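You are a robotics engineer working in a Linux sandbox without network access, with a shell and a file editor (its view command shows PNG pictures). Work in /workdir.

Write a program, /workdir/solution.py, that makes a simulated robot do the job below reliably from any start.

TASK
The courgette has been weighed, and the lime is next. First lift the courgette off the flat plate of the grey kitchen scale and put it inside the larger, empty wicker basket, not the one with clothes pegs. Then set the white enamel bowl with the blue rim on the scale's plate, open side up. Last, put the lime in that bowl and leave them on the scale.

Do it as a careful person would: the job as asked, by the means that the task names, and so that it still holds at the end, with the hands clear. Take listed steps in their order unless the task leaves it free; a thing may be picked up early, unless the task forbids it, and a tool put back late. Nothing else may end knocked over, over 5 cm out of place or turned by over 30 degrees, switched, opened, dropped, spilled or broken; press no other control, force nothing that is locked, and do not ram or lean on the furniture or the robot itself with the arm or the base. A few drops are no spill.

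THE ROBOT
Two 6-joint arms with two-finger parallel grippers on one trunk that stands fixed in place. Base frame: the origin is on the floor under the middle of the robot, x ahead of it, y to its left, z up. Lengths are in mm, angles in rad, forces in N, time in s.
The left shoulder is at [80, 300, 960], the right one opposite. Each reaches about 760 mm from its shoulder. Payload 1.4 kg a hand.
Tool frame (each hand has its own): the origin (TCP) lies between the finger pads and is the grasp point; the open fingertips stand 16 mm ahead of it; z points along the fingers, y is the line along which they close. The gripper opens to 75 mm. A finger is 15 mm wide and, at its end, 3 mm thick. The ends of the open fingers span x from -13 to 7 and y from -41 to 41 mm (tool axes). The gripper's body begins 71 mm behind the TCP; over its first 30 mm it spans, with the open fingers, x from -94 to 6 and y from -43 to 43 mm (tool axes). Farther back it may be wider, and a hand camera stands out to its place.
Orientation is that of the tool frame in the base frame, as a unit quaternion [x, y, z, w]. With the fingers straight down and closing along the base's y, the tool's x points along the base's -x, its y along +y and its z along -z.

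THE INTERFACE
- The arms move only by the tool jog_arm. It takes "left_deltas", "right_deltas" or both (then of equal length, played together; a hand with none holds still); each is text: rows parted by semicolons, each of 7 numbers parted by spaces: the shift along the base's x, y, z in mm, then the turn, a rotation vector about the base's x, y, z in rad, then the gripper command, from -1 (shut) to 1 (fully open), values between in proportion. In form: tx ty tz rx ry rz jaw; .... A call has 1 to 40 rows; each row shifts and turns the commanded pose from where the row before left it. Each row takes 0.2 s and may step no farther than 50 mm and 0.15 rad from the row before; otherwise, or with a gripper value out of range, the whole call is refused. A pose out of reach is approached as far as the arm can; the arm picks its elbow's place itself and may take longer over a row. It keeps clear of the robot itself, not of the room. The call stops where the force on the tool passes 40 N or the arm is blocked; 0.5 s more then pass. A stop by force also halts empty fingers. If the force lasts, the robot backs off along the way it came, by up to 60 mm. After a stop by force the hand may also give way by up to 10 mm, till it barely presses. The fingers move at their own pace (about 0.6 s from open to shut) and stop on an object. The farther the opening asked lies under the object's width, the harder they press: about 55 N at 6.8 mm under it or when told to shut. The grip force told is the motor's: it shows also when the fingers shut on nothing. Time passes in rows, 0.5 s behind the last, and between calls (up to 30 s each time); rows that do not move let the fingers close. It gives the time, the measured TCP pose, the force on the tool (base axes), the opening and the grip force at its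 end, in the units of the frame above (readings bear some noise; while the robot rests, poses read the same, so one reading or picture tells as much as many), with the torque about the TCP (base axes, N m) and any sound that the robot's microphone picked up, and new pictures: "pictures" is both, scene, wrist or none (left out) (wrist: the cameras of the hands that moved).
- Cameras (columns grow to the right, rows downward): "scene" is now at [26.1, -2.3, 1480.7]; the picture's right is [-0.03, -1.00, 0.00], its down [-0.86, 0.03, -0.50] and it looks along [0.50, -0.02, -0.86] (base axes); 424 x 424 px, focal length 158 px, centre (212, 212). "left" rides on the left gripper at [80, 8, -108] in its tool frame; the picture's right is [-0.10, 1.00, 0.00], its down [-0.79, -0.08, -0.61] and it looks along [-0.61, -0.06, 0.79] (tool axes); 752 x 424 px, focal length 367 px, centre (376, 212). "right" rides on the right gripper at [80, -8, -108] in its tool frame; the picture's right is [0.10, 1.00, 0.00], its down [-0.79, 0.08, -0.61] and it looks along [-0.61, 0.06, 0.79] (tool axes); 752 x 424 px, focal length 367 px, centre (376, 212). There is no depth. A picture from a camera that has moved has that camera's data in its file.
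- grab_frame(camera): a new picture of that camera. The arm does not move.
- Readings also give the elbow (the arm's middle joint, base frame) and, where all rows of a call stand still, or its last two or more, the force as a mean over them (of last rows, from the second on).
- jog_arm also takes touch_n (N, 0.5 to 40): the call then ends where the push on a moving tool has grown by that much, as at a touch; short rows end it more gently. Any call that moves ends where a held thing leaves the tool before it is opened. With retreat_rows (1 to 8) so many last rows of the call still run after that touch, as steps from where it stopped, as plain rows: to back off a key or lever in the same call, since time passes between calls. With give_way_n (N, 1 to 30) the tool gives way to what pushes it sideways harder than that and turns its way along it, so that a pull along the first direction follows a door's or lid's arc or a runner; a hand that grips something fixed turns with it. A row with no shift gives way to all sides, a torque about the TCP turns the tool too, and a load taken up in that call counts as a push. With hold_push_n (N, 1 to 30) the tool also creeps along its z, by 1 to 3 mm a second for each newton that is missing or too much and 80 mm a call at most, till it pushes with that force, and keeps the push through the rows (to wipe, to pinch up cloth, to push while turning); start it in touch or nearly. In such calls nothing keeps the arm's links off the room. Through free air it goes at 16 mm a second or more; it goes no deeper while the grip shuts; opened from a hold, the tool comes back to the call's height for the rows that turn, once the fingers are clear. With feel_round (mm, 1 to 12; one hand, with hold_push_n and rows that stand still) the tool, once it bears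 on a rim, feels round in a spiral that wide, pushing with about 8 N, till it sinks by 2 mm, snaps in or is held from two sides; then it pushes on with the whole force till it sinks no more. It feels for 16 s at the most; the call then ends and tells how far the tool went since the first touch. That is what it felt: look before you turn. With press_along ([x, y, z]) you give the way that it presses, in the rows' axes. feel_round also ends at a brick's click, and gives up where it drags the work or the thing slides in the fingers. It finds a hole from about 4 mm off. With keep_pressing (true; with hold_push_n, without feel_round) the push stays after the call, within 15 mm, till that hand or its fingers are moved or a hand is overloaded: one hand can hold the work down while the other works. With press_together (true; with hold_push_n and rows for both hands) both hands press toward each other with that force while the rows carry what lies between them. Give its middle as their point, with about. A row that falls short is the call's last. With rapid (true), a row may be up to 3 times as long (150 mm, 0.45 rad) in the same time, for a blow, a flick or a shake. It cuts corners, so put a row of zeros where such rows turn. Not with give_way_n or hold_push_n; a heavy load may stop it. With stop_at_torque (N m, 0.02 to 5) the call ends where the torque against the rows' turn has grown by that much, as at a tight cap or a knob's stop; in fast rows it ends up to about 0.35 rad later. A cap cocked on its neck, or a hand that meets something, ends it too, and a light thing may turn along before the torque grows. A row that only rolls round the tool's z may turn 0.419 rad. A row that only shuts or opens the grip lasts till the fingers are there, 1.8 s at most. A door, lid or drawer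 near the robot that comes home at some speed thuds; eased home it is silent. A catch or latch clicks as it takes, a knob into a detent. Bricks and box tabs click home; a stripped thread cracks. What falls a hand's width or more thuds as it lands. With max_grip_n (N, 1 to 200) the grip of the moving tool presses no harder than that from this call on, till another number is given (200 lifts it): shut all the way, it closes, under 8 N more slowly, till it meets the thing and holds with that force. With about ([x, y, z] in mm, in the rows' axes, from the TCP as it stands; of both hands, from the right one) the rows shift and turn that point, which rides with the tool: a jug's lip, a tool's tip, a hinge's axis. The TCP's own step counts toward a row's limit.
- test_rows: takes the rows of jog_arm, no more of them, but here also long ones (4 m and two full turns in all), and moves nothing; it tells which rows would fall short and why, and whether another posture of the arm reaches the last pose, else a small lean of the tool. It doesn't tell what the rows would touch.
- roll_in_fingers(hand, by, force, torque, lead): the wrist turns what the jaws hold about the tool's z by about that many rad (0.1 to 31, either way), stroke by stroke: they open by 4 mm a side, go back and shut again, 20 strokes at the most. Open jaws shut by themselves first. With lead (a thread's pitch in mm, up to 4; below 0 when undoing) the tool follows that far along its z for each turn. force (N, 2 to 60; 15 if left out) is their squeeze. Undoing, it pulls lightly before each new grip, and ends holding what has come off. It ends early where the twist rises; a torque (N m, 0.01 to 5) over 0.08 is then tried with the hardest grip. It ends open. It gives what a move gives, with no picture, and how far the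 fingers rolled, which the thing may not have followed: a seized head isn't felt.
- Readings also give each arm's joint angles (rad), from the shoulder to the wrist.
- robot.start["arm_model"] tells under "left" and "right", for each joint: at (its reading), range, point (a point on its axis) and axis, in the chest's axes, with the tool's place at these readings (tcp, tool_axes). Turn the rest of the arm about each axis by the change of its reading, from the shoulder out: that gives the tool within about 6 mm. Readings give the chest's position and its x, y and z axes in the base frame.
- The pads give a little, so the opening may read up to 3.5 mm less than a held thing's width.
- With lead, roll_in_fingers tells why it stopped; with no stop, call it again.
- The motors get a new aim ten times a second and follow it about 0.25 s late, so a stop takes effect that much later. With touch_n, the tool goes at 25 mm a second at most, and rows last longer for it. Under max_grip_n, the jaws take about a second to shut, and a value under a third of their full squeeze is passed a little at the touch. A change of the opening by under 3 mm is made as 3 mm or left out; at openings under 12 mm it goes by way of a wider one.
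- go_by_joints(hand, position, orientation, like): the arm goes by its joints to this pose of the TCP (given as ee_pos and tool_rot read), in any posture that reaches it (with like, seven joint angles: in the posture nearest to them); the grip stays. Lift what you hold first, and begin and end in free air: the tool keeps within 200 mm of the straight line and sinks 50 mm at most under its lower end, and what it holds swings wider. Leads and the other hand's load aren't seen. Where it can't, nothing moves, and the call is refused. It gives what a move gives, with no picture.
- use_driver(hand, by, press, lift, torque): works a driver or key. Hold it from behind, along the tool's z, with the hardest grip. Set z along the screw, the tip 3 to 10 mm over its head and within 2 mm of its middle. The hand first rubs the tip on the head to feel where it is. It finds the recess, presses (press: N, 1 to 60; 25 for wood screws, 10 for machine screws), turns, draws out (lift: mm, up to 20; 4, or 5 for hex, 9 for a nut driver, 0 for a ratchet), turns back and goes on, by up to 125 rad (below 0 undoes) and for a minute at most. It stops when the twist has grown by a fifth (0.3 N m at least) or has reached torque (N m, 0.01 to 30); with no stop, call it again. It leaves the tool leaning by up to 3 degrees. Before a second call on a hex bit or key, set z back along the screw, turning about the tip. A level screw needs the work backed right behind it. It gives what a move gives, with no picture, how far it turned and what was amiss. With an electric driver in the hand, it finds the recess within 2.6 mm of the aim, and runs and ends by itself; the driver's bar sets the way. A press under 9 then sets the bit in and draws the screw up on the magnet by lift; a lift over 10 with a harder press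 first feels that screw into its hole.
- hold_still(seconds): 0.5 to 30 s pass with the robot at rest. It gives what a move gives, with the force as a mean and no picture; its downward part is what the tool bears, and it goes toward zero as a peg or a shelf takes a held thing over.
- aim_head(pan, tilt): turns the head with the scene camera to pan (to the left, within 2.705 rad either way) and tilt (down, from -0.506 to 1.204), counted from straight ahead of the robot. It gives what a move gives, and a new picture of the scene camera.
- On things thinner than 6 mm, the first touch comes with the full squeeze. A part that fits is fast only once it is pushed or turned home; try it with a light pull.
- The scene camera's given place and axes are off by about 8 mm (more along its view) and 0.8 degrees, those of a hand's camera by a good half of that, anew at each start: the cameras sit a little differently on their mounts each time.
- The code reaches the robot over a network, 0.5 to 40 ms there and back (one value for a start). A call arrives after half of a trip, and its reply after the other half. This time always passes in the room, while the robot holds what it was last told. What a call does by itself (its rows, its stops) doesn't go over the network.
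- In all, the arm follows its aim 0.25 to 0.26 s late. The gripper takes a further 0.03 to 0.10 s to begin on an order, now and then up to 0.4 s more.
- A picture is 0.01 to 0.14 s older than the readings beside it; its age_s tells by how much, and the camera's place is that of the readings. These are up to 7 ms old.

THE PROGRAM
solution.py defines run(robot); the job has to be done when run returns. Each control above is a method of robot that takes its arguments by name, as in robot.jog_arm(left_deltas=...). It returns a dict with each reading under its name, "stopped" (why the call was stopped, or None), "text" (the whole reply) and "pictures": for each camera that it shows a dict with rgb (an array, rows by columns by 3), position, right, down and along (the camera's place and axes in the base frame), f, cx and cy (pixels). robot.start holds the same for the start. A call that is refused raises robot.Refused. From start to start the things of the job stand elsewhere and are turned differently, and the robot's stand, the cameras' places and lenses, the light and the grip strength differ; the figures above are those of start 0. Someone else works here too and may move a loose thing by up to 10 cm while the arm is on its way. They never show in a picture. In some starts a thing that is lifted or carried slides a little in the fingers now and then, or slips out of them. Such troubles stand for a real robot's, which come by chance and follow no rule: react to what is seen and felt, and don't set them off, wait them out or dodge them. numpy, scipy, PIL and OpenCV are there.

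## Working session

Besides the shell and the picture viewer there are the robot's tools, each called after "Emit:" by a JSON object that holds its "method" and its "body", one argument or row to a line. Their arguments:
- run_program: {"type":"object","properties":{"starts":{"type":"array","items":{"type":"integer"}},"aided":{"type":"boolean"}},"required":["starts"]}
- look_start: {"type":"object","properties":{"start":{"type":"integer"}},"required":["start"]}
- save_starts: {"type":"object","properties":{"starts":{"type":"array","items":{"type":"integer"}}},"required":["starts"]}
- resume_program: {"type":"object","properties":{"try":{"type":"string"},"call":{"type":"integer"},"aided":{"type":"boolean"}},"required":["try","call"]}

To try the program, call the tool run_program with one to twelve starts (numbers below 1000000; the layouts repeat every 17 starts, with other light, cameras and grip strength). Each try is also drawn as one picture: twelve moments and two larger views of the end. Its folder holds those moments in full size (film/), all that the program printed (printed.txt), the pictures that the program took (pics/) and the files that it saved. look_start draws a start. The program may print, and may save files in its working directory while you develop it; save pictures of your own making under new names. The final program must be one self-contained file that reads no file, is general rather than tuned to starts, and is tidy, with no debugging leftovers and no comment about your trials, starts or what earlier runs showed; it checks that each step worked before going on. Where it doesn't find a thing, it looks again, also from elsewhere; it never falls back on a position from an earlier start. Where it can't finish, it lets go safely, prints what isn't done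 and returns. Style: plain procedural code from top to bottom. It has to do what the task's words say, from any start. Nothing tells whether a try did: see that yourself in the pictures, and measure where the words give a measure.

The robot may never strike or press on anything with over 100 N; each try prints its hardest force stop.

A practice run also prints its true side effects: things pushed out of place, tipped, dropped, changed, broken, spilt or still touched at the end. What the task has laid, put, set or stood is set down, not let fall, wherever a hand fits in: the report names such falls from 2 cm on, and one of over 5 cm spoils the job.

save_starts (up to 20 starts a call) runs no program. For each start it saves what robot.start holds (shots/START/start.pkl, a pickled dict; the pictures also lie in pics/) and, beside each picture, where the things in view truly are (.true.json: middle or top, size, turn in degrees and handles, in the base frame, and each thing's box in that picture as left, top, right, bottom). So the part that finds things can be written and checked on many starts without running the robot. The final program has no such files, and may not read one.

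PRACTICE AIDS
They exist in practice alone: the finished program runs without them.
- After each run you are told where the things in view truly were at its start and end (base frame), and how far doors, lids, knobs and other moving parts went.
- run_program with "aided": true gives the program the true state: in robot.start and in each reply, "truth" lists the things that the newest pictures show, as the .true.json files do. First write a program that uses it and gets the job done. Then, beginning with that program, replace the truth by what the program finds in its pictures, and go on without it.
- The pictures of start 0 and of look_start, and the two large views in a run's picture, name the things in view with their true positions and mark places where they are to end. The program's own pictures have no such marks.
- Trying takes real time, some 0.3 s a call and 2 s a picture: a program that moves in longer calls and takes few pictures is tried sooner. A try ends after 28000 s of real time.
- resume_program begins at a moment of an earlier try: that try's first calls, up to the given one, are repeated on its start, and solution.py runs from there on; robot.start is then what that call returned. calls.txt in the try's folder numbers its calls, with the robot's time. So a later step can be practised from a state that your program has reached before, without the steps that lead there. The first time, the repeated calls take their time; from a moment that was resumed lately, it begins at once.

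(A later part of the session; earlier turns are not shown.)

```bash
        target = hover(arm, name, things, 3, spot)
        if target is not None and spot is None:
            before = things[goal]
            seen = check_from_head(arm, goal, things)
            if goal in GOAL and not is_done(goal, things, True):
                return False
            if things[goal] is not before:
                continue
            if not (check_from_hand(arm, goal, things) or seen):
                # The arm may be in the way: look again from where the thing was taken up.
                if hover(arm, name, things, 3, things[name]) is None or not check_from_head(arm, goal, things):
                    return False
                continue
            target = hover(arm, name, things, 40, spot)
        if target is None:
            continue
        height = lower(arm, name, target, without(things, name))
        if holds(arm, name) and height < 20 + 10 * refusals:
            things[name] = compose(tool_pose(arm), arm["held"][1])
            let_go(arm, name)
            return True
        refusals += 1
        lift(arm, 50)
    return False


def give_up(arm, name, things):
    """Put a thing that is still held back where it came from, or else down where the hand is."""
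    if holds(arm, name) and not put(arm, name, things, things[name]) and holds(arm, name):
        p, R = tool_pose(arm)
        above = compose((p, R), arm["held"][1])[0][2] - HALF_HEIGHT[name] - WORKTOP
        lower(arm, name, (p - above * Z, R), {})
    if arm["held"]:
        let_go(arm, name)


def move_thing(arms, name, things):
    """One try at taking a thing to its goal, with the arm that is best placed for it."""
    plans = [(*best_plan(arm, name, things)[:2], arm) for arm in arms]
    _, grasp, arm = min(plans, key=lambda plan: plan[0])
    if grasp is not None:
        if pick(arm, name, things, grasp) and not put(arm, name, things):
            give_up(arm, name, things)
        park(arm, things)


def is_done(name, things, lenient):
    if name not in things or GOAL[name] not in things:
        return False
    middle, goal = things[name][0], things[GOAL[name]]
    if name == "bowl":
        return np.linalg.norm((middle - placed(goal, PLATE[None])[0])[:2]) < (42 if lenient else 22)
    return bool(lies_over(middle, GOAL[name], goal))


def run(robot):
    arms = [new_arm(robot, hand) for hand in SIDE]
    for arm in arms:
        clear_view(arm)
    things, tries = {}, dict.fromkeys(GOAL, 0)
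    while True:
        things = survey(arms, things)
        # A bowl that stands on the plate is moved once more for its middle, but not again and again.
        lenient = tries["bowl"] >= 3 or tries["lime"] > 0
        to_do = [name for name in GOAL if not is_done(name, things, lenient)]
        if not to_do or tries[to_do[0]] == TRIES:
            break
        name = to_do[0]
        tries[name] += 1
        if name in things and GOAL[name] in things:
            move_thing(arms, name, things)
    for name in to_do:
        print(f"Not done: the {name} is not at the {GOAL[name]}.")
E
cat > src/dev_log.py <<'E'


# ---------------------------------------------------------------- DEV
import pickle, traceback, sys
np.set_printoptions(precision=0,suppress=True,linewidth=170)
NAMES={'courgette':'courgette','mending basket':'basket','enamel bowl':'bowl','lime':'lime','kitchen scale':'scale'}
LOG=[]; TXT=[]; TRUE={}; CUR={'name':None,'pic':None}
def say(*a): TXT.append(' '.join(str(x) for x in a))
def note_truth(r):
    for x in r.get('truth',[]):
        if x['name'] in NAMES: TRUE[NAMES[x['name']]]=x
def iv(v): return '['+' '.join('%d'%round(x) for x in v)+']'
def tstr(*ns): return ' '.join('%s%s y%d t%d'%(n[:2],iv(TRUE[n]['centre']),TRUE[n]['yaw'],TRUE[n]['tilt']) for n in ns if n in TRUE)
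def err(n,p): return n[:2]+(iv(p[0]-TRUE[n]['centre']) if n in TRUE else iv(p[0]))
def wrap(fn,pre=None,post=None):
    f=globals()[fn]
    def g(*a,**k):
        if pre: pre(*a,**k)
        r=f(*a,**k)
        if post: post(r,*a,**k)
        return r
    globals()[fn]=g
def callers(k=2):
    f=sys._getframe(2); n=[]
    while f and len(n)<k:
        if f.f_code.co_name not in('g','jog','send_rows','<lambda>'): n.append(f.f_code.co_name)
        f=f.f_back
    return '<'.join(n)
def _sent(ok,arm,deltas,**k):
    r=arm['reading']; note_truth(r); p,R=tool_pose(arm); h=arm['hand']
    say('%5.1f'%r['time'],h[0],callers(),len(deltas),iv(p),'lag',iv(p-tool_at(arm,arm['aim'])[0]),'op',r[h+'_opening'],'%.0f'%r[h+'_gripper_force'],tstr(CUR['name']),'' if ok else 'STOP '+str(r['stopped'])[:70])
wrap('send_rows',post=_sent)
def _mv(arms,name,things): CUR['name']=name; say('=== move',name)
wrap('move_thing',pre=_mv)
wrap('survey',post=lambda r,*a:(say('SURVEY',*[err(n,r[n]) for n in r]),say('    true',tstr(*TRUE))))
def desc(R): return 'tilt %2.0f lean %3.0f slant %3.0f'%(np.degrees(np.arccos(-R[2,2])),np.degrees(np.arcsin(R[2,1])),np.degrees(np.arctan2(-R[2,0],-R[2,2])))
wrap('best_plan',post=lambda r,arm,name,*a:say('  plan',arm['hand'],name,'%.1f'%r[0],*((iv(r[1][0]),desc(r[1][1])) if r[1] else ())))
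wrap('follow',post=lambda r,*a:say('  follow',*((iv(r[0]),desc(r[1])) if r else (None,))))
wrap('lower',pre=lambda arm,name,t,*a:say('  lower to',iv(t[0]),desc(t[1])),post=lambda r,*a:say('  lowered %.0f'%r,tstr(*TRUE)))
def _fit(kind):
    def post(r,view,name,*a):
        say('   ',kind,'hand' if view['near'] else 'head',err(name,r['pose']),'y%.0f t%.0f agr %.2f mer %.2f'%(np.degrees(heading(r['pose'][1])),np.degrees(np.arccos(min(1,r['pose'][1][2,2]))),r['agrees'],r['merit']),'MOVED' if r.get('moved') else '')
        LOG[-1]['fits'].append(dict(kind=kind,name=name,fit=r,hidden=np.packbits(view['hidden']),things=dict(a[0]),args=a[1:]))
    return post
wrap('find_again',post=_fit('again')); wrap('find_anywhere',post=_fit('any'))
wrap('check_from_hand',post=lambda r,arm,name,things:say('    hand',r,'offset',iv(arm['offset'])))
def _grip0(arm,view): CUR['held']=arm['held'][1]
def _grip(r,arm,view):
    n,h=arm['held']; p=compose(tool_pose(arm),h)
    say('    grip',err(n,p),'y%.0f'%np.degrees(heading(p[1])),'t%.0f dip%.0f'%(np.degrees(np.arccos(min(1,p[1][2,2]))),np.degrees(np.arcsin(p[1][2,0]))),'in hand',iv(h[0]),'was',iv(CUR['held'][0]),'turned %.0f'%np.degrees(angle_between(h[1],CUR['held'][1])),tstr(n))
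    LOG[-1]['fits'].append(dict(kind='grip',name=n,fit=dict(pose=p),hidden=np.packbits(view['hidden']),was=CUR['held']))
wrap('check_grip',pre=_grip0,post=_grip)
def _view(r,arm,*a):
    LOG.append(dict(kind='close' if r['near'] else 'head',who=callers(1),pic=CUR['pic'],true=dict(TRUE),fits=[],arm={k:v for k,v in arm.items() if k not in('robot','reading')},reading={k:v for k,v in arm['reading'].items() if k not in('pictures','text','truth')}))
wrap('view_of',pre=lambda pic,*a:CUR.update(pic=pic)); wrap('head_view',post=_view); wrap('hand_view',post=_view)
class Spy:
    def __init__(s,r): s.r=r
    def __getattr__(s,n):
        f=getattr(s.r,n)
        if n not in('aim_head','grab_frame'): return f
        def g(**k):
            r=f(**k); note_truth(r); return r
        return g
_run=run
def run(robot):
    note_truth(robot.start)
    try: _run(Spy(robot))
    except Exception: say(traceback.format_exc()); print('CRASH',traceback.format_exc()[-400:])
    open('log.txt','w').write('\n'.join(TXT)+'\n'); pickle.dump(LOG,open('log.pkl','wb'))
E
cat > dev.sh <<'E'
cd /workdir; cat src/{a_head,b_geom,c_see,d_plan,e_move,f_look,g_task,dev_log}.py > solution.py
E
rm src/f_task.py src/dev_truth.py; bash dev.sh; python -c "import solution"; python -m pyflakes solution.py 2>&1 | head
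sed -i "s/for n in('a_head','b_geom','c_see','d_plan')/for n in('a_head','b_geom','c_see','d_plan','e_move','f_look','g_task')/" lib.py
cat > t_scene.py <<'E'
from lib import *
D=[e for e in load(sys.argv[1] if len(sys.argv)>1 else 'runs/0*/log.pkl') if e['kind']=='survey' or e.get('who')=='survey']
from multiprocessing import Pool
cv2.setNumThreads(1)
def one(e):
    v=view_of(e['pic'],False); T=tthings(e); th={}; t=time.time(); M={}
    for n in COLOUR:
        f=find_anywhere(hide_others(v,n,th),n,th); M[n]=f['merit']; th[n]=at_rest(n,f['pose'],th)
    f=refine(hide_others(v,'scale',th),'scale',th['scale'],th['scale'],HEAD_SPREAD); th['scale']=f['pose']; t=time.time()-t
    d0=(th['scale'][0]-T['scale'][0])*[1,1,0]
    # runner-up with the true thing hidden
    F={}
    for n in COLOUR:
        b=thing_balls(n) if n in GOAL else np.c_[np.vstack([ring(*TOP_EDGE[n])[0],ring(*FOOT_EDGE.get(n,TOP_EDGE[n]))[0]]),np.ones(96)]
        w=hide(hide_others(v,n,without(th,'bowl','courgette') if n=='scale' else without(th,'lime')),th[n],b,8); F[n]=find_anywhere(w,n,th)['merit']
    return e['id'],{n:np.r_[th[n][0]-T[n][0]-d0*(n!='scale'),M[n],F[n]] for n in th},t
with Pool(2) as P: R=P.map(one,D)
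print('time',np.mean([r[2] for r in R]))
np.set_printoptions(precision=2)
for n in COLOUR:
    A=np.array([r[1][n] for r in R]); print(n,'mean',A.mean(0),'sd',A.std(0),'lowest',np.sort(A[:,3])[:6],'false',np.sort(A[:,4])[-3:])
    for r in R:
        if np.linalg.norm(r[1][n][:3])>30 : print('   ',r[0],r[1][n])
E
OMP_NUM_THREADS=1 python t_scene.py
```

```text
# ---------------------------------------------------------------- planning

def shortfall(value, least, enough):
    """A cost that is 0 from `enough` on, 20 at `least` and infinite below it."""
    return np.where(value < least, np.inf, 20 * (np.maximum(enough - value, 0) / (enough - least))**2)

python3.13: No module named pyflakes
time 4.623887199036618
basket mean [1.91 0.48 0.   0.74 0.29] sd [3.93 4.24 0.   0.11 0.04] lowest [0.56 0.56 0.56 0.57 0.57 0.61] false [0.36 0.36 0.38]
scale mean [-2.05  2.61  0.04  0.74  0.37] sd [8.73 6.99 0.08 0.18 0.08] lowest [0.47 0.49 0.52 0.52 0.52 0.53] false [0.49 0.49 0.57]
bowl mean [ 32.21 -82.92  37.65   0.92   0.29] sd [106.32 327.04 187.15   0.18   0.05] lowest [0.24 0.24 0.3  0.87 0.88 0.88] false [0.37 0.37 0.4 ]
    009s21.15 [ 373.41 -946.67  -57.5     0.3     0.22]
    009s21.17 [  468.35 -1492.19   924.5      0.24     0.22]
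    009s21.18 [  468.32 -1491.96   924.5      0.24     0.21]
courgette mean [ 0.8  -4.44 -0.11  0.48  0.02] sd [ 7.13 12.79  1.74  0.22  0.08] lowest [0.19 0.19 0.21 0.21 0.21 0.22] false [0.23 0.24 0.24]
    009s24.8 [ -9.76 -39.63   0.     0.25  -0.04]
lime mean [2.29 0.63 0.17 0.91 0.  ] sd [2.59 2.75 0.38 0.09 0.02] lowest [0.59 0.62 0.79 0.8  0.83 0.83] false [0.   0.   0.15]
```

```bash
cd /workdir && ls && wc -l src/*.py && cat src/a_head.py src/b_geom.py
```

```text
base.py
data.py
dev.sh
feas.py
feat.py
kin.py
lib.py
mont.py
ov.py
pics
plan_test.py
reach.py
rect.py
runs
shots
solution.py
src
src_old
start0
t_cal.py
t_scene.py
t_scene0.py
t_scene1.py
t_wrist.py
tab.py
   79 src/a_head.py
  168 src/b_geom.py
  192 src/c_see.py
  165 src/d_plan.py
   69 src/dev_log.py
  151 src/e_move.py
  140 src/f_look.py
  182 src/g_task.py
 1146 total
"""Courgette from the scale into the big basket, bowl onto the scale, lime into the bowl.

The head camera finds the things by fitting their outlines. The hand's camera corrects the aim
from close by, and the head camera checks each step before the next one begins.

Lengths are in mm. A pose is a pair (position, rotation matrix) in the base frame; most
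geometry functions also take whole arrays of poses, so that many candidates are judged at once.
`things` maps names to poses, and `arm` is a dict with the state of one arm (see new_arm).
"""
import cv2
import numpy as np
from numpy.lib.stride_tricks import sliding_window_view
from scipy.ndimage import maximum_filter1d
from scipy.spatial.transform import Rotation

X, Y, Z = np.eye(3)
rad = np.radians

# The job: what goes where, in this order.
GOAL = {"courgette": "basket", "bowl": "scale", "lime": "bowl"}
TRIES = 6

# The room and the things. A thing's origin is its middle and its x axis its length.
WORKTOP = 925.0
WORK_AREA = np.array([600.0, 0.0]), 240, 660            # middle, half depth, half width
HALF_HEIGHT = {"scale": 9.0, "basket": 40.0, "bowl": 35.5, "lime": 23.0, "courgette": 23.0}
FLOOR = {"scale": 18.0, "basket": 6.0, "bowl": 5.0}     # height of what it carries, over its foot
PLATE = np.array([18.0, 0.0, 9.0])                      # middle of the plate, from the scale's
BOWL_RIM, BOWL_FOOT, BOWL_LEAN = 81.0, 57.0, rad(20)

# Their looks: round things as (x, radius) of balls in a row, the others as level edges
# (half length, half width, corner radius, z).
BODY = {"lime": [(-9, 20.5), (0, 24.0), (9, 20.5)],
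        "courgette": [(-83, 20.0), *[(x, 20.8 - 0.02 * x) for x in range(-70, 71, 14)], (82, 15.0), (95, 9.0)]}
TOP_EDGE = {"scale": (111, 86, 15, 9), "basket": (118, 89, 35, 41), "bowl": (85, 85, 85, 35)}
FOOT_EDGE = {"basket": (100, 70, 30, -38), "bowl": (62, 62, 62, -32)}
BLUE_LINE = (82, 82, 82, 33)
COLOUR = {"basket": "wicker", "scale": "light", "bowl": "light", "courgette": "green", "lime": "green"}
YAWS = {"basket": rad(np.arange(0, 180, 10)), "scale": rad(np.arange(-30, 31, 10)), "bowl": [0.0],
        "courgette": rad(np.arange(0, 360, 10)), "lime": rad([0, 60, 120])}
LEAST_MERIT = {"basket": 0.35, "scale": 0.3, "bowl": 0.52, "courgette": 0.1, "lime": 0.35}

# Looking. A spread says how far a fit may stray: along x, y, z, then about them.
HEAD_VIEWS = [(0.0, 0.75), (0.55, 0.65), (-0.55, 0.65)]
HEAD_SPREAD = np.array([12, 12, 0.5, 0.003, 0.003, 0.3])
HAND_SPREAD = np.array([12, 12, 10, 0.06, 0.06, 0.15])
GOAL_SPREAD = np.array([8, 8, 5, 0.05, 0.05, 0.07])
HELD_SPREAD = np.array([6, 6, 6, 0.1, 0.1, 0.1])
LOOK_FAR, LOOK_NEAR = 75.0, 42.0                        # how far short of a grasp the hand looks
SPOKES = np.array([v / np.linalg.norm(v) for v in np.mgrid[-1:2, -1:2, -1:2].reshape(3, -1).T if v.any()])

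# The arms: joints are swing, shoulder, elbow, wrist pitch, wrist yaw and roll.
SIDE = {"left": 1, "right": -1}
UPPER_ARM, FOREARM, WRIST, ELBOW_CRANK = 264.0, 252.2, 74.0, 0.2402
TOOL = np.array([44.0, 0.0, 166.2])
FINGERS_DOWN = np.diag([-1.0, 1.0, -1.0])
JOINT_LOW = np.array([-2.5, -1.5, ELBOW_CRANK + 0.25, -1.52, -1.52, -2.04])
JOINT_HIGH = np.array([2.5, 2.0, 3.0, 1.52, 1.52, 2.04])
RAISE = np.array([0.0, -1.0, 0.0, 0.0, 0.0, 0.0])       # the shoulder alone lifts the hand
PARKED = np.array([1.3, -0.2, 1.7, 0.9, 0.0, 0.0])      # swung aside, out of the head's view
HEADROOM = 24.0                                         # room kept to everything while travelling

# The hand as balls in the tool frame: (x, z, radius) for a finger, (x, y, z, radius) for the rest.
FINGER = [(4, 14.5, 1.5), (-5, 14.5, 1.5), (4, 0, 3), (-13, 0, 3), (3, -15, 4), (-28, -15, 4),
          (1, -30, 6), (-24, -30, 6), (-48, -30, 6), (-1, -45, 8), (-40, -45, 8), (-72, -45, 8),
          (-3, -58, 10), (-45, -58, 10), (-90, -58, 10)]
PALM = [(x, y, -80, 12) for x in (-6, -44, -84) for y in (-32, 0, 32)]
MOTOR = [(-44, 0, z, 31) for z in (-110, -140, -170)]
CAMERA = [(84, 0, -113, 21)] + [(x, 0, -114, 8) for x in (58, 42, 26, 10)]
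TIPS = 8                                                # so many balls come first as the fingertips
LENS, GAZE = np.array([80.0, 0.0, -108.0]), np.array([-0.61, 0.0, 0.79])

# Gripping.
WIDEST = 75.0
OPENING = {"courgette": 75.0, "bowl": 55.0, "lime": 75.0}
RELEASE = {"courgette": 62.0, "bowl": 30.0, "lime": 68.0}
GRIP_FORCE = {"courgette": 22.0, "bowl": 35.0, "lime": 18.0}
HELD_WIDTH = {"courgette": (28.0, 54.0), "bowl": (0.8, 16.0), "lime": (34.0, 64.0)}


# ---------------------------------------------------------------- geometry

def turn(axis, angle):
    """Rotation matrices about a unit axis."""
    angle = np.asarray(angle, float)[..., None, None]
    cross = np.cross(axis, -np.eye(3))
    return np.eye(3) + np.sin(angle) * cross + (1 - np.cos(angle)) * cross @ cross


def apply(R, vector):
    return np.einsum("...ij,...j->...i", R, vector)


def placed(pose, points):
    """Points given in the frame of a pose, in the outer frame."""
    return pose[0][..., None, :] + points @ np.swapaxes(pose[1], -1, -2)


def compose(outer, inner):
    return outer[0] + apply(outer[1], inner[0]), outer[1] @ inner[1]


def inverse(pose):
    back = np.swapaxes(pose[1], -1, -2)
    return -apply(back, pose[0]), back


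def subset(pose, index):
    return pose[0][index], pose[1][index]


def heading(R):
    return np.arctan2(R[1, 0], R[0, 0])


def combinations(*values):
    return [grid.ravel() for grid in np.meshgrid(*values, indexing="ij")]


def unit(vectors):
    return vectors / (np.linalg.norm(vectors, axis=-1, keepdims=True) + 1e-9)


def ramp(value, low, high):
    return np.clip((value - low) / (high - low), 0, 1)


def angle_between(R, other):
    return np.arccos(np.clip((R * other).sum((-1, -2)) / 2 - 0.5, -1, 1))


def turned_about(pose, pivot, R):
    return pivot + R @ (pose[0] - pivot), R @ pose[1]


def arm_base(arm):
    return np.array([60.0, 300.0 * SIDE[arm["hand"]], 960.0]) - arm["offset"]


def arm_points(arm, q):
    """Shoulder, elbow, wrist pitch joint and wrist yaw joint at joint angles q."""
    upper = np.pi / 2 - q[..., 1]
    fore = upper + ELBOW_CRANK - q[..., 2]
    last = np.pi / 2 - q[..., 1:4].sum(-1)
    slopes = np.stack([0 * upper, upper, fore, last], -1)[..., None]
    outward = turn(Z, q[..., 0])[..., None, :, 0]
    links = np.array([[20.0], [UPPER_ARM], [FOREARM], [WRIST]])
    return arm_base(arm) + np.cumsum(links * (np.cos(slopes) * outward + np.sin(slopes) * Z), -2)


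def tool_at(arm, q):
    R = (turn(Z, q[..., 0]) @ turn(Y, q[..., 1:4].sum(-1) - np.pi) @ turn(X, q[..., 4])
         @ turn(Z, q[..., 5]) @ FINGERS_DOWN)
    return arm_points(arm, q)[..., 3, :] + R @ TOOL, R


def joints_for(arm, pose):
    """Joint angles for tool poses, and by how many mm those stay inside the arm's limits."""
    p, R = pose
    wrist = p - R @ TOOL - arm_base(arm)
    swing = np.arctan2(wrist[..., 1], wrist[..., 0])
    R = turn(Z, -swing) @ R
    yaw = np.arcsin(np.clip(R[..., 1, 2], -1, 1))
    pitch = np.arctan2(-R[..., 0, 2], -R[..., 2, 2])
    R = turn(Y, -pitch) @ R
    roll = np.arctan2(-R[..., 0, 1], -R[..., 0, 0])
    out = np.hypot(wrist[..., 0], wrist[..., 1]) - 20 + WRIST * np.sin(pitch)
    up = wrist[..., 2] + WRIST * np.cos(pitch)
    span = np.hypot(out, up)
    bend = np.arccos(np.clip((span**2 - UPPER_ARM**2 - FOREARM**2) / (2 * UPPER_ARM * FOREARM), -1, 1))
    shoulder = np.arctan2(out, up) - np.arctan2(FOREARM * np.sin(bend), UPPER_ARM + FOREARM * np.cos(bend))
    elbow = bend + ELBOW_CRANK
    q = np.stack([swing, shoulder, elbow, pitch + np.pi - shoulder - elbow, yaw, roll], -1)
    wrist_room = 300 * (JOINT_HIGH[3:] - abs(q[..., 3:])).min(-1)
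    return q, np.minimum(UPPER_ARM + FOREARM - span, wrist_room)


def hand_balls(opening):
    fingers = [(x, side * (opening / 2 + r), z, r) for x, z, r in FINGER for side in (-1, 1)]
    return np.array(fingers + PALM + MOTOR + CAMERA, float)


def thing_balls(name):
    """A thing that gets carried, as balls in its own frame."""
    if name == "lime":
        return np.array([(-6, 0, 0, 23), (6, 0, 0, 23)], float)
    if name == "courgette":
        return np.array([(x, 0, 0, 22) for x in range(-82, 60, 20)] + [(78, 0, 0, 15), (98, 0, 0, 7)], float)
    return np.array([(r * np.cos(a), r * np.sin(a), z, 3) for a in rad(np.arange(0, 360, 20))
                     for r, z in ((BOWL_FOOT, -32.5), (BOWL_RIM, 32.5))])


def outside_rectangle(points, half_x, half_y, corner):
    """Signed distance in plan from a rectangle with round corners."""
    u, v = abs(points[..., 0]) - half_x + corner, abs(points[..., 1]) - half_y + corner
    return np.hypot(np.maximum(u, 0), np.maximum(v, 0)) + np.minimum(np.maximum(u, v), 0) - corner


def distance_to(name, pose, points):
    """How far points lie from a thing; of a basket or bowl, from its wall."""
    local = (points - pose[0]) @ pose[1]
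    x, y, z = np.moveaxis(local, -1, 0)
    if name == "scale":
        side, top = outside_rectangle(local, 110, 85, 15), z - 9
        return np.hypot(np.maximum(side, 0), np.maximum(top, 0)) + np.minimum(np.maximum(side, top), 0)
    if name == "basket":
        level = np.clip(z, -40, 33)
        side = outside_rectangle(local, 108 + 0.12 * level, 79 + 0.1 * level, 28)
        return np.hypot(side, np.maximum(z - 33, 0)) - 7
    if name == "bowl":
        out, up, flare = np.hypot(x, y) - BOWL_FOOT, z + 33, BOWL_RIM - BOWL_FOOT
        along = np.clip((out * flare + up * 66) / (flare**2 + 66**2), 0, 1)
        return np.hypot(out - along * flare, up - along * 66) - 3
    behind, ahead = (-6, 6) if name == "lime" else (-82, 82)
    return np.sqrt((x - np.clip(x, behind, ahead))**2 + y**2 + z**2) - 23


def gaps(pose, balls, things, ground=WORKTOP):
    """For each ball at each pose, the room left to the things and to the ground."""
    points = placed(pose, balls[:, :3])
    room = points[..., 2] - ground
    for name, where in things.items():
        room = np.minimum(room, distance_to(name, where, points))
    return room - balls[:, 3]


def without(things, *names):
    return {name: pose for name, pose in things.items() if name not in names}


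def lies_over(points, name, pose):
    """Whether points lie, in plan, over the scale or within the basket or bowl."""
    local = (points - pose[0]) @ pose[1]
    if name == "bowl":
        return np.hypot(local[..., 0], local[..., 1]) < BOWL_RIM - 15
    return outside_rectangle(local, *{"scale": (110, 85), "basket": (100, 70)}[name], 20) < 0


def resting_height(name, pose, things):
    """Height of a thing's middle if it rests at these places on whatever is there."""
    feet = placed(pose, np.outer([-35, 35] if name == "courgette" else [0], X))
    height = np.full(feet.shape[:-1], WORKTOP)
    for carrier in {"courgette": ("scale", "basket"), "bowl": ("scale",), "lime": FLOOR}.get(name, ()):
        if carrier in things:
            floor = things[carrier][0][2] - HALF_HEIGHT[carrier] + FLOOR[carrier]
            height = np.where(lies_over(feet, carrier, things[carrier]), floor, height)
    return height.mean(-1) + HALF_HEIGHT[name]
```

```bash
cd /workdir && cat src/c_see.py
```

```text
# ---------------------------------------------------------------- fitting outlines to pictures

def colour_maps(rgb):
    """How green, wicker-coloured, blue and light each pixel is, with the colour cast taken out."""
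    image = cv2.GaussianBlur(rgb.astype(np.float32), (0, 0), 0.6) + 1
    top = image.max(-1)
    grey = image[(np.ptp(image, axis=-1) <= 0.35 * top) & (top > 25) & (top < 240)]
    if len(grey):
        image /= np.median(grey / grey.mean(1, keepdims=True), 0)
    r, g, b = np.moveaxis(image, -1, 0)
    bright = cv2.dilate(np.maximum(r, g), cv2.getStructuringElement(cv2.MORPH_ELLIPSE, (5, 5))) + 10
    green = ramp(np.minimum(g - 0.65 * r - 0.35 * b, g - b) / bright, 0.04, 0.3)
    wicker = ramp(np.minimum(r - b, 2 * (g - b)) / bright, 0.1, 0.42) * (1 - green)
    blue = ramp((b - np.maximum(r, g)) / (b + 10), 0.02, 0.3)
    light = np.log(image.min(-1) * (1 - 0.8 * wicker) + 12) / 0.6
    return {"green": green, "wicker": wicker, "blue": blue, "light": light}


def view_of(picture, near, offset=0.0):
    """A picture made ready for fitting; `near` for that of a hand."""
    view = {key: picture[key] for key in ("f", "cx", "cy")}
    view["near"] = near
    view["position"] = np.array(picture["position"]) - offset
    view["axes"] = np.array([picture["right"], picture["down"], picture["along"]]).T
    view["hidden"] = np.zeros(picture["rgb"].shape[:2], np.uint8)
    return view | colour_maps(picture["rgb"])


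def project(view, points):
    """Columns, rows and depths of points in a picture."""
    x, y, depth = np.moveaxis((points - view["position"]) @ view["axes"], -1, 0)
    zoom = view["f"] / np.maximum(depth, 10)
    return view["cx"] - 0.5 + x * zoom, view["cy"] - 0.5 + y * zoom, depth


def hide(view, pose, balls, margin):
    """The view with what a convex group of balls covers marked as unknown."""
    corners = (balls[:, None, :3] + (balls[:, None, 3:] + margin) * SPOKES).reshape(-1, 3)
    column, row, depth = project(view, placed(pose, corners))
    hidden = view["hidden"].copy()
    if (depth > 10).any():
        cv2.fillConvexPoly(hidden, cv2.convexHull(np.c_[column, row][depth > 10].astype(np.int32)), 1)
    return view | {"hidden": hidden}


def hide_others(view, name, things):
    """Hide the things that may cover this one, or be taken for a part of it."""
    for other in {"scale": ("bowl", "courgette"), "courgette": ("lime",), "lime": ("courgette",)}.get(name, ()):
        if other in things:
            view = hide(view, things[other], thing_balls(other), 4)
    return view


def ring(half_x, half_y, corner, z, count=48):
    """Evenly spaced points round a level rectangle with round corners, and its direction there."""
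    angles = rad(np.arange(0.5, 361))
    arcs = np.c_[np.cos(angles), np.sin(angles)]
    line = np.sign(arcs) * [half_x - corner, half_y - corner] + corner * arcs
    run = np.r_[0, np.cumsum(np.linalg.norm(np.diff(line, axis=0), axis=1))]
    x, y, angle = [np.interp(np.arange(count) / count * run[-1], run, part) for part in (*line.T, angles)]
    return np.c_[x, y, np.full(count, z)], np.c_[-np.sin(angle), np.cos(angle), np.zeros(count)]


def round_outline(name, eye):
    """The sides and the two ends of a row of balls, seen from the eye."""
    balls, cap = np.array(BODY[name]), np.arange(-75, 76, 25)
    index = np.r_[np.tile(np.arange(len(balls)), 2), np.repeat([0, -1], len(cap))]
    angle = rad(np.r_[np.repeat([90, -90], len(balls)), cap + 180, cap])[:, None]
    centres, radius = balls[index, :1] * X, balls[index, 1:]
    back = unit(eye - centres)
    side = unit(np.cross(back, X))
    sine = np.minimum(radius / np.linalg.norm(eye - centres, axis=-1, keepdims=True), 0.9)
    outward = np.sqrt(1 - sine**2) * (np.cos(angle) * np.cross(side, back) + np.sin(angle) * side) + sine * back
    return centres + radius * outward, outward


def walled_outline(name, eye):
    """The top edge, or the foot where the outer wall faces the eye."""
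    points, along = ring(*TOP_EDGE[name])
    if name in FOOT_EDGE:
        foot, foot_along = ring(*FOOT_EDGE[name])
        facing = ((eye - points) * np.cross(along, points - foot)).sum(-1, keepdims=True) > 0
        points, along = np.where(facing, foot, points), np.where(facing, foot_along, along)
    return points, unit(np.cross(along, eye - points))


def rim_outline(eye):
    """The bowl's blue line. Seen edge-on, its far part is of no use and is put at the eye."""
    points, along = ring(*BLUE_LINE)
    ray = eye - points
    useful = (ray[..., 2:] > 18) | ((ray * np.cross(along, Z)).sum(-1, keepdims=True) > 0)
    return np.where(useful, points, eye), useful * unit(np.cross(along, ray))


def outline(view, name, pose):
    """Points on a thing's outline as the camera would see it, and the way out of it at each."""
    eye = placed(inverse(pose), view["position"][None])
    if name == "bowl" and view["near"]:
        points, outward = rim_outline(eye)
    else:
        points, outward = round_outline(name, eye) if name in BODY else walled_outline(name, eye)
    return placed(pose, points), outward @ np.swapaxes(pose[1], -1, -2)


def edges(view, name, points, outward, offsets, blur):
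    """How well the picture shows the thing's edge at these offsets from points; nan where unknown.

    The filter uses up 2 * blur offsets at either end.
    """
    colour = "blue" if name == "bowl" and view["near"] else COLOUR[name]
    column, row, depth = project(view, points[..., None, :] + offsets[:, None] * outward[..., None, :])
    where = [np.float32(part).reshape(len(points), -1) for part in (np.where(depth > 10, column, -9), row)]
    image = np.where(view["hidden"], np.float32("nan"), view[colour])
    profile = cv2.remap(image, *where, cv2.INTER_LINEAR, borderValue=np.nan).reshape(row.shape)
    steps = np.arange(-2 * blur, 2 * blur + 1) / blur
    kernel = (1 - steps**2 if colour == "blue" else -steps) * np.exp(-steps**2 / 2)
    kernel -= kernel.mean()
    return sliding_window_view(profile, len(kernel), -1) @ (kernel / kernel[kernel > 0].sum())


def refine(view, name, pose, expected, spread):
    """Pull a pose onto the edges in a picture, held toward the expected one by the spread.

    Gives a fit: the pose, the share of the outline that agrees with the picture, and as its
    merit that share less half of the share that is in view and does not agree.
    """
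    pace, doubt = (0.5, 1.0) if view["near"] else (1.2, 1.5)
    for reach in (16, 12, 9, 7, 6, 5, 5):
        points, outward = outline(view, name, pose)
        half = int(reach * doubt / pace)
        strength = edges(view, name, points, outward, pace * np.arange(-half - 6, half + 7), 3)
        in_view, strength = np.isfinite(strength[:, half]), np.nan_to_num(strength)
        best = (strength / (1 + np.linspace(-1, 1, 2 * half + 1)**2)).argmax(-1)
        weight = in_view * ramp(strength[np.arange(len(best)), best], 0.15, 0.5) / (1 + (2 * best / half - 2)**4)
        slopes = np.c_[outward, np.cross(points - pose[0], outward)]
        pull = slopes.T * weight / (2.5 * doubt)**2
        astray = np.r_[expected[0] - pose[0], Rotation.from_matrix(expected[1] @ pose[1].T).as_rotvec()]
        step = np.linalg.solve(pull @ slopes + np.diag(spread**-2.0), pull @ (best - half) * pace + astray / spread**2)
        pose = pose[0] + step[:3], Rotation.from_rotvec(step[3:]).as_matrix() @ pose[1]
    return {"pose": pose, "agrees": weight.mean(), "merit": 1.5 * weight.mean() - 0.5 * in_view.mean()}


def search(view, name, guesses, spread, expected=None):
    """Score all guesses roughly, refine the best few that differ, and give the best fit."""
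    scores, fits = [], []
    for part in np.array_split(np.arange(len(guesses[0])), 1 + len(guesses[0]) // 500):
        points, outward = outline(view, name, subset(guesses, part))
        strength = edges(view, name, points[:, ::2], outward[:, ::2], 4.0 * np.arange(-4, 5), 1)
        liking = ramp(np.nan_to_num(strength) * [0.7, 0.9, 1, 0.9, 0.7], 0.1, 0.7).max(-1)
        scores.append(np.maximum(liking, 0.25 * np.isnan(strength[..., 2])).mean(-1))
    scores = np.concatenate(scores)
    while len(fits) < 8 and scores.max() >= 0:
        guess = subset(guesses, scores.argmax())
        fits.append(refine(view, name, guess, expected or guess, spread))
        alike = (np.linalg.norm(guesses[0] - guess[0], axis=1) < 20) & (guesses[1][..., 0] @ guess[1][:, 0] > 0.8)
        scores[alike] = -1
    return max(fits, key=lambda fit: fit["merit"])


def guesses_round(name, things, area, pitch, yaws, levels=(0,)):
    """Poses of a thing that rests somewhere in an area."""
    middle, half_x, half_y = area
    x, y, z, yaw = combinations(np.arange(-half_x, half_x + 1, pitch), np.arange(-half_y, half_y + 1, pitch),
                                levels, yaws)
    p, R = np.c_[x + middle[0], y + middle[1], z], turn(Z, yaw)
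    return p + np.outer(resting_height(name, (p, R), things), Z), R


def find_anywhere(view, name, things):
    spread = (HAND_SPREAD if view["near"] else HEAD_SPREAD) * [3, 3, 1, 1, 1, 1]
    return search(view, name, guesses_round(name, things, WORK_AREA, 15, YAWS[name]), spread)


def find_again(view, name, things, spread, roam):
    """Fit a thing where it was thought to be or, if it fits clearly better there, a little way off."""
    pose = things[name]
    yaws = heading(pose[1]) + (YAWS[name] if name in ("bowl", "lime") else rad([-14, -7, 0, 7, 14]))
    levels = 0.9 * spread[2] * (np.arange(-2, 3) if view["near"] else np.zeros(1))
    fit = search(view, name, guesses_round(name, things, (pose[0], 16, 16), 8, yaws, levels), spread, pose)
    if roam:
        guesses = guesses_round(name, things, (pose[0], 130, 130), 10, yaws, levels[::2])
        other = search(view, name, guesses, spread * [3, 3, 1, 1, 1, 1])
        if other["merit"] > fit["merit"] + 0.15 and np.linalg.norm(other["pose"][0] - pose[0]) > 25:
            return other | {"moved": True}
    return fit | {"moved": False}


def convincing(fit, share):
    """Whether that share of the outline agrees, and most of what is in view."""
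    return fit["agrees"] > share and fit["merit"] > 0.6 * fit["agrees"]
```

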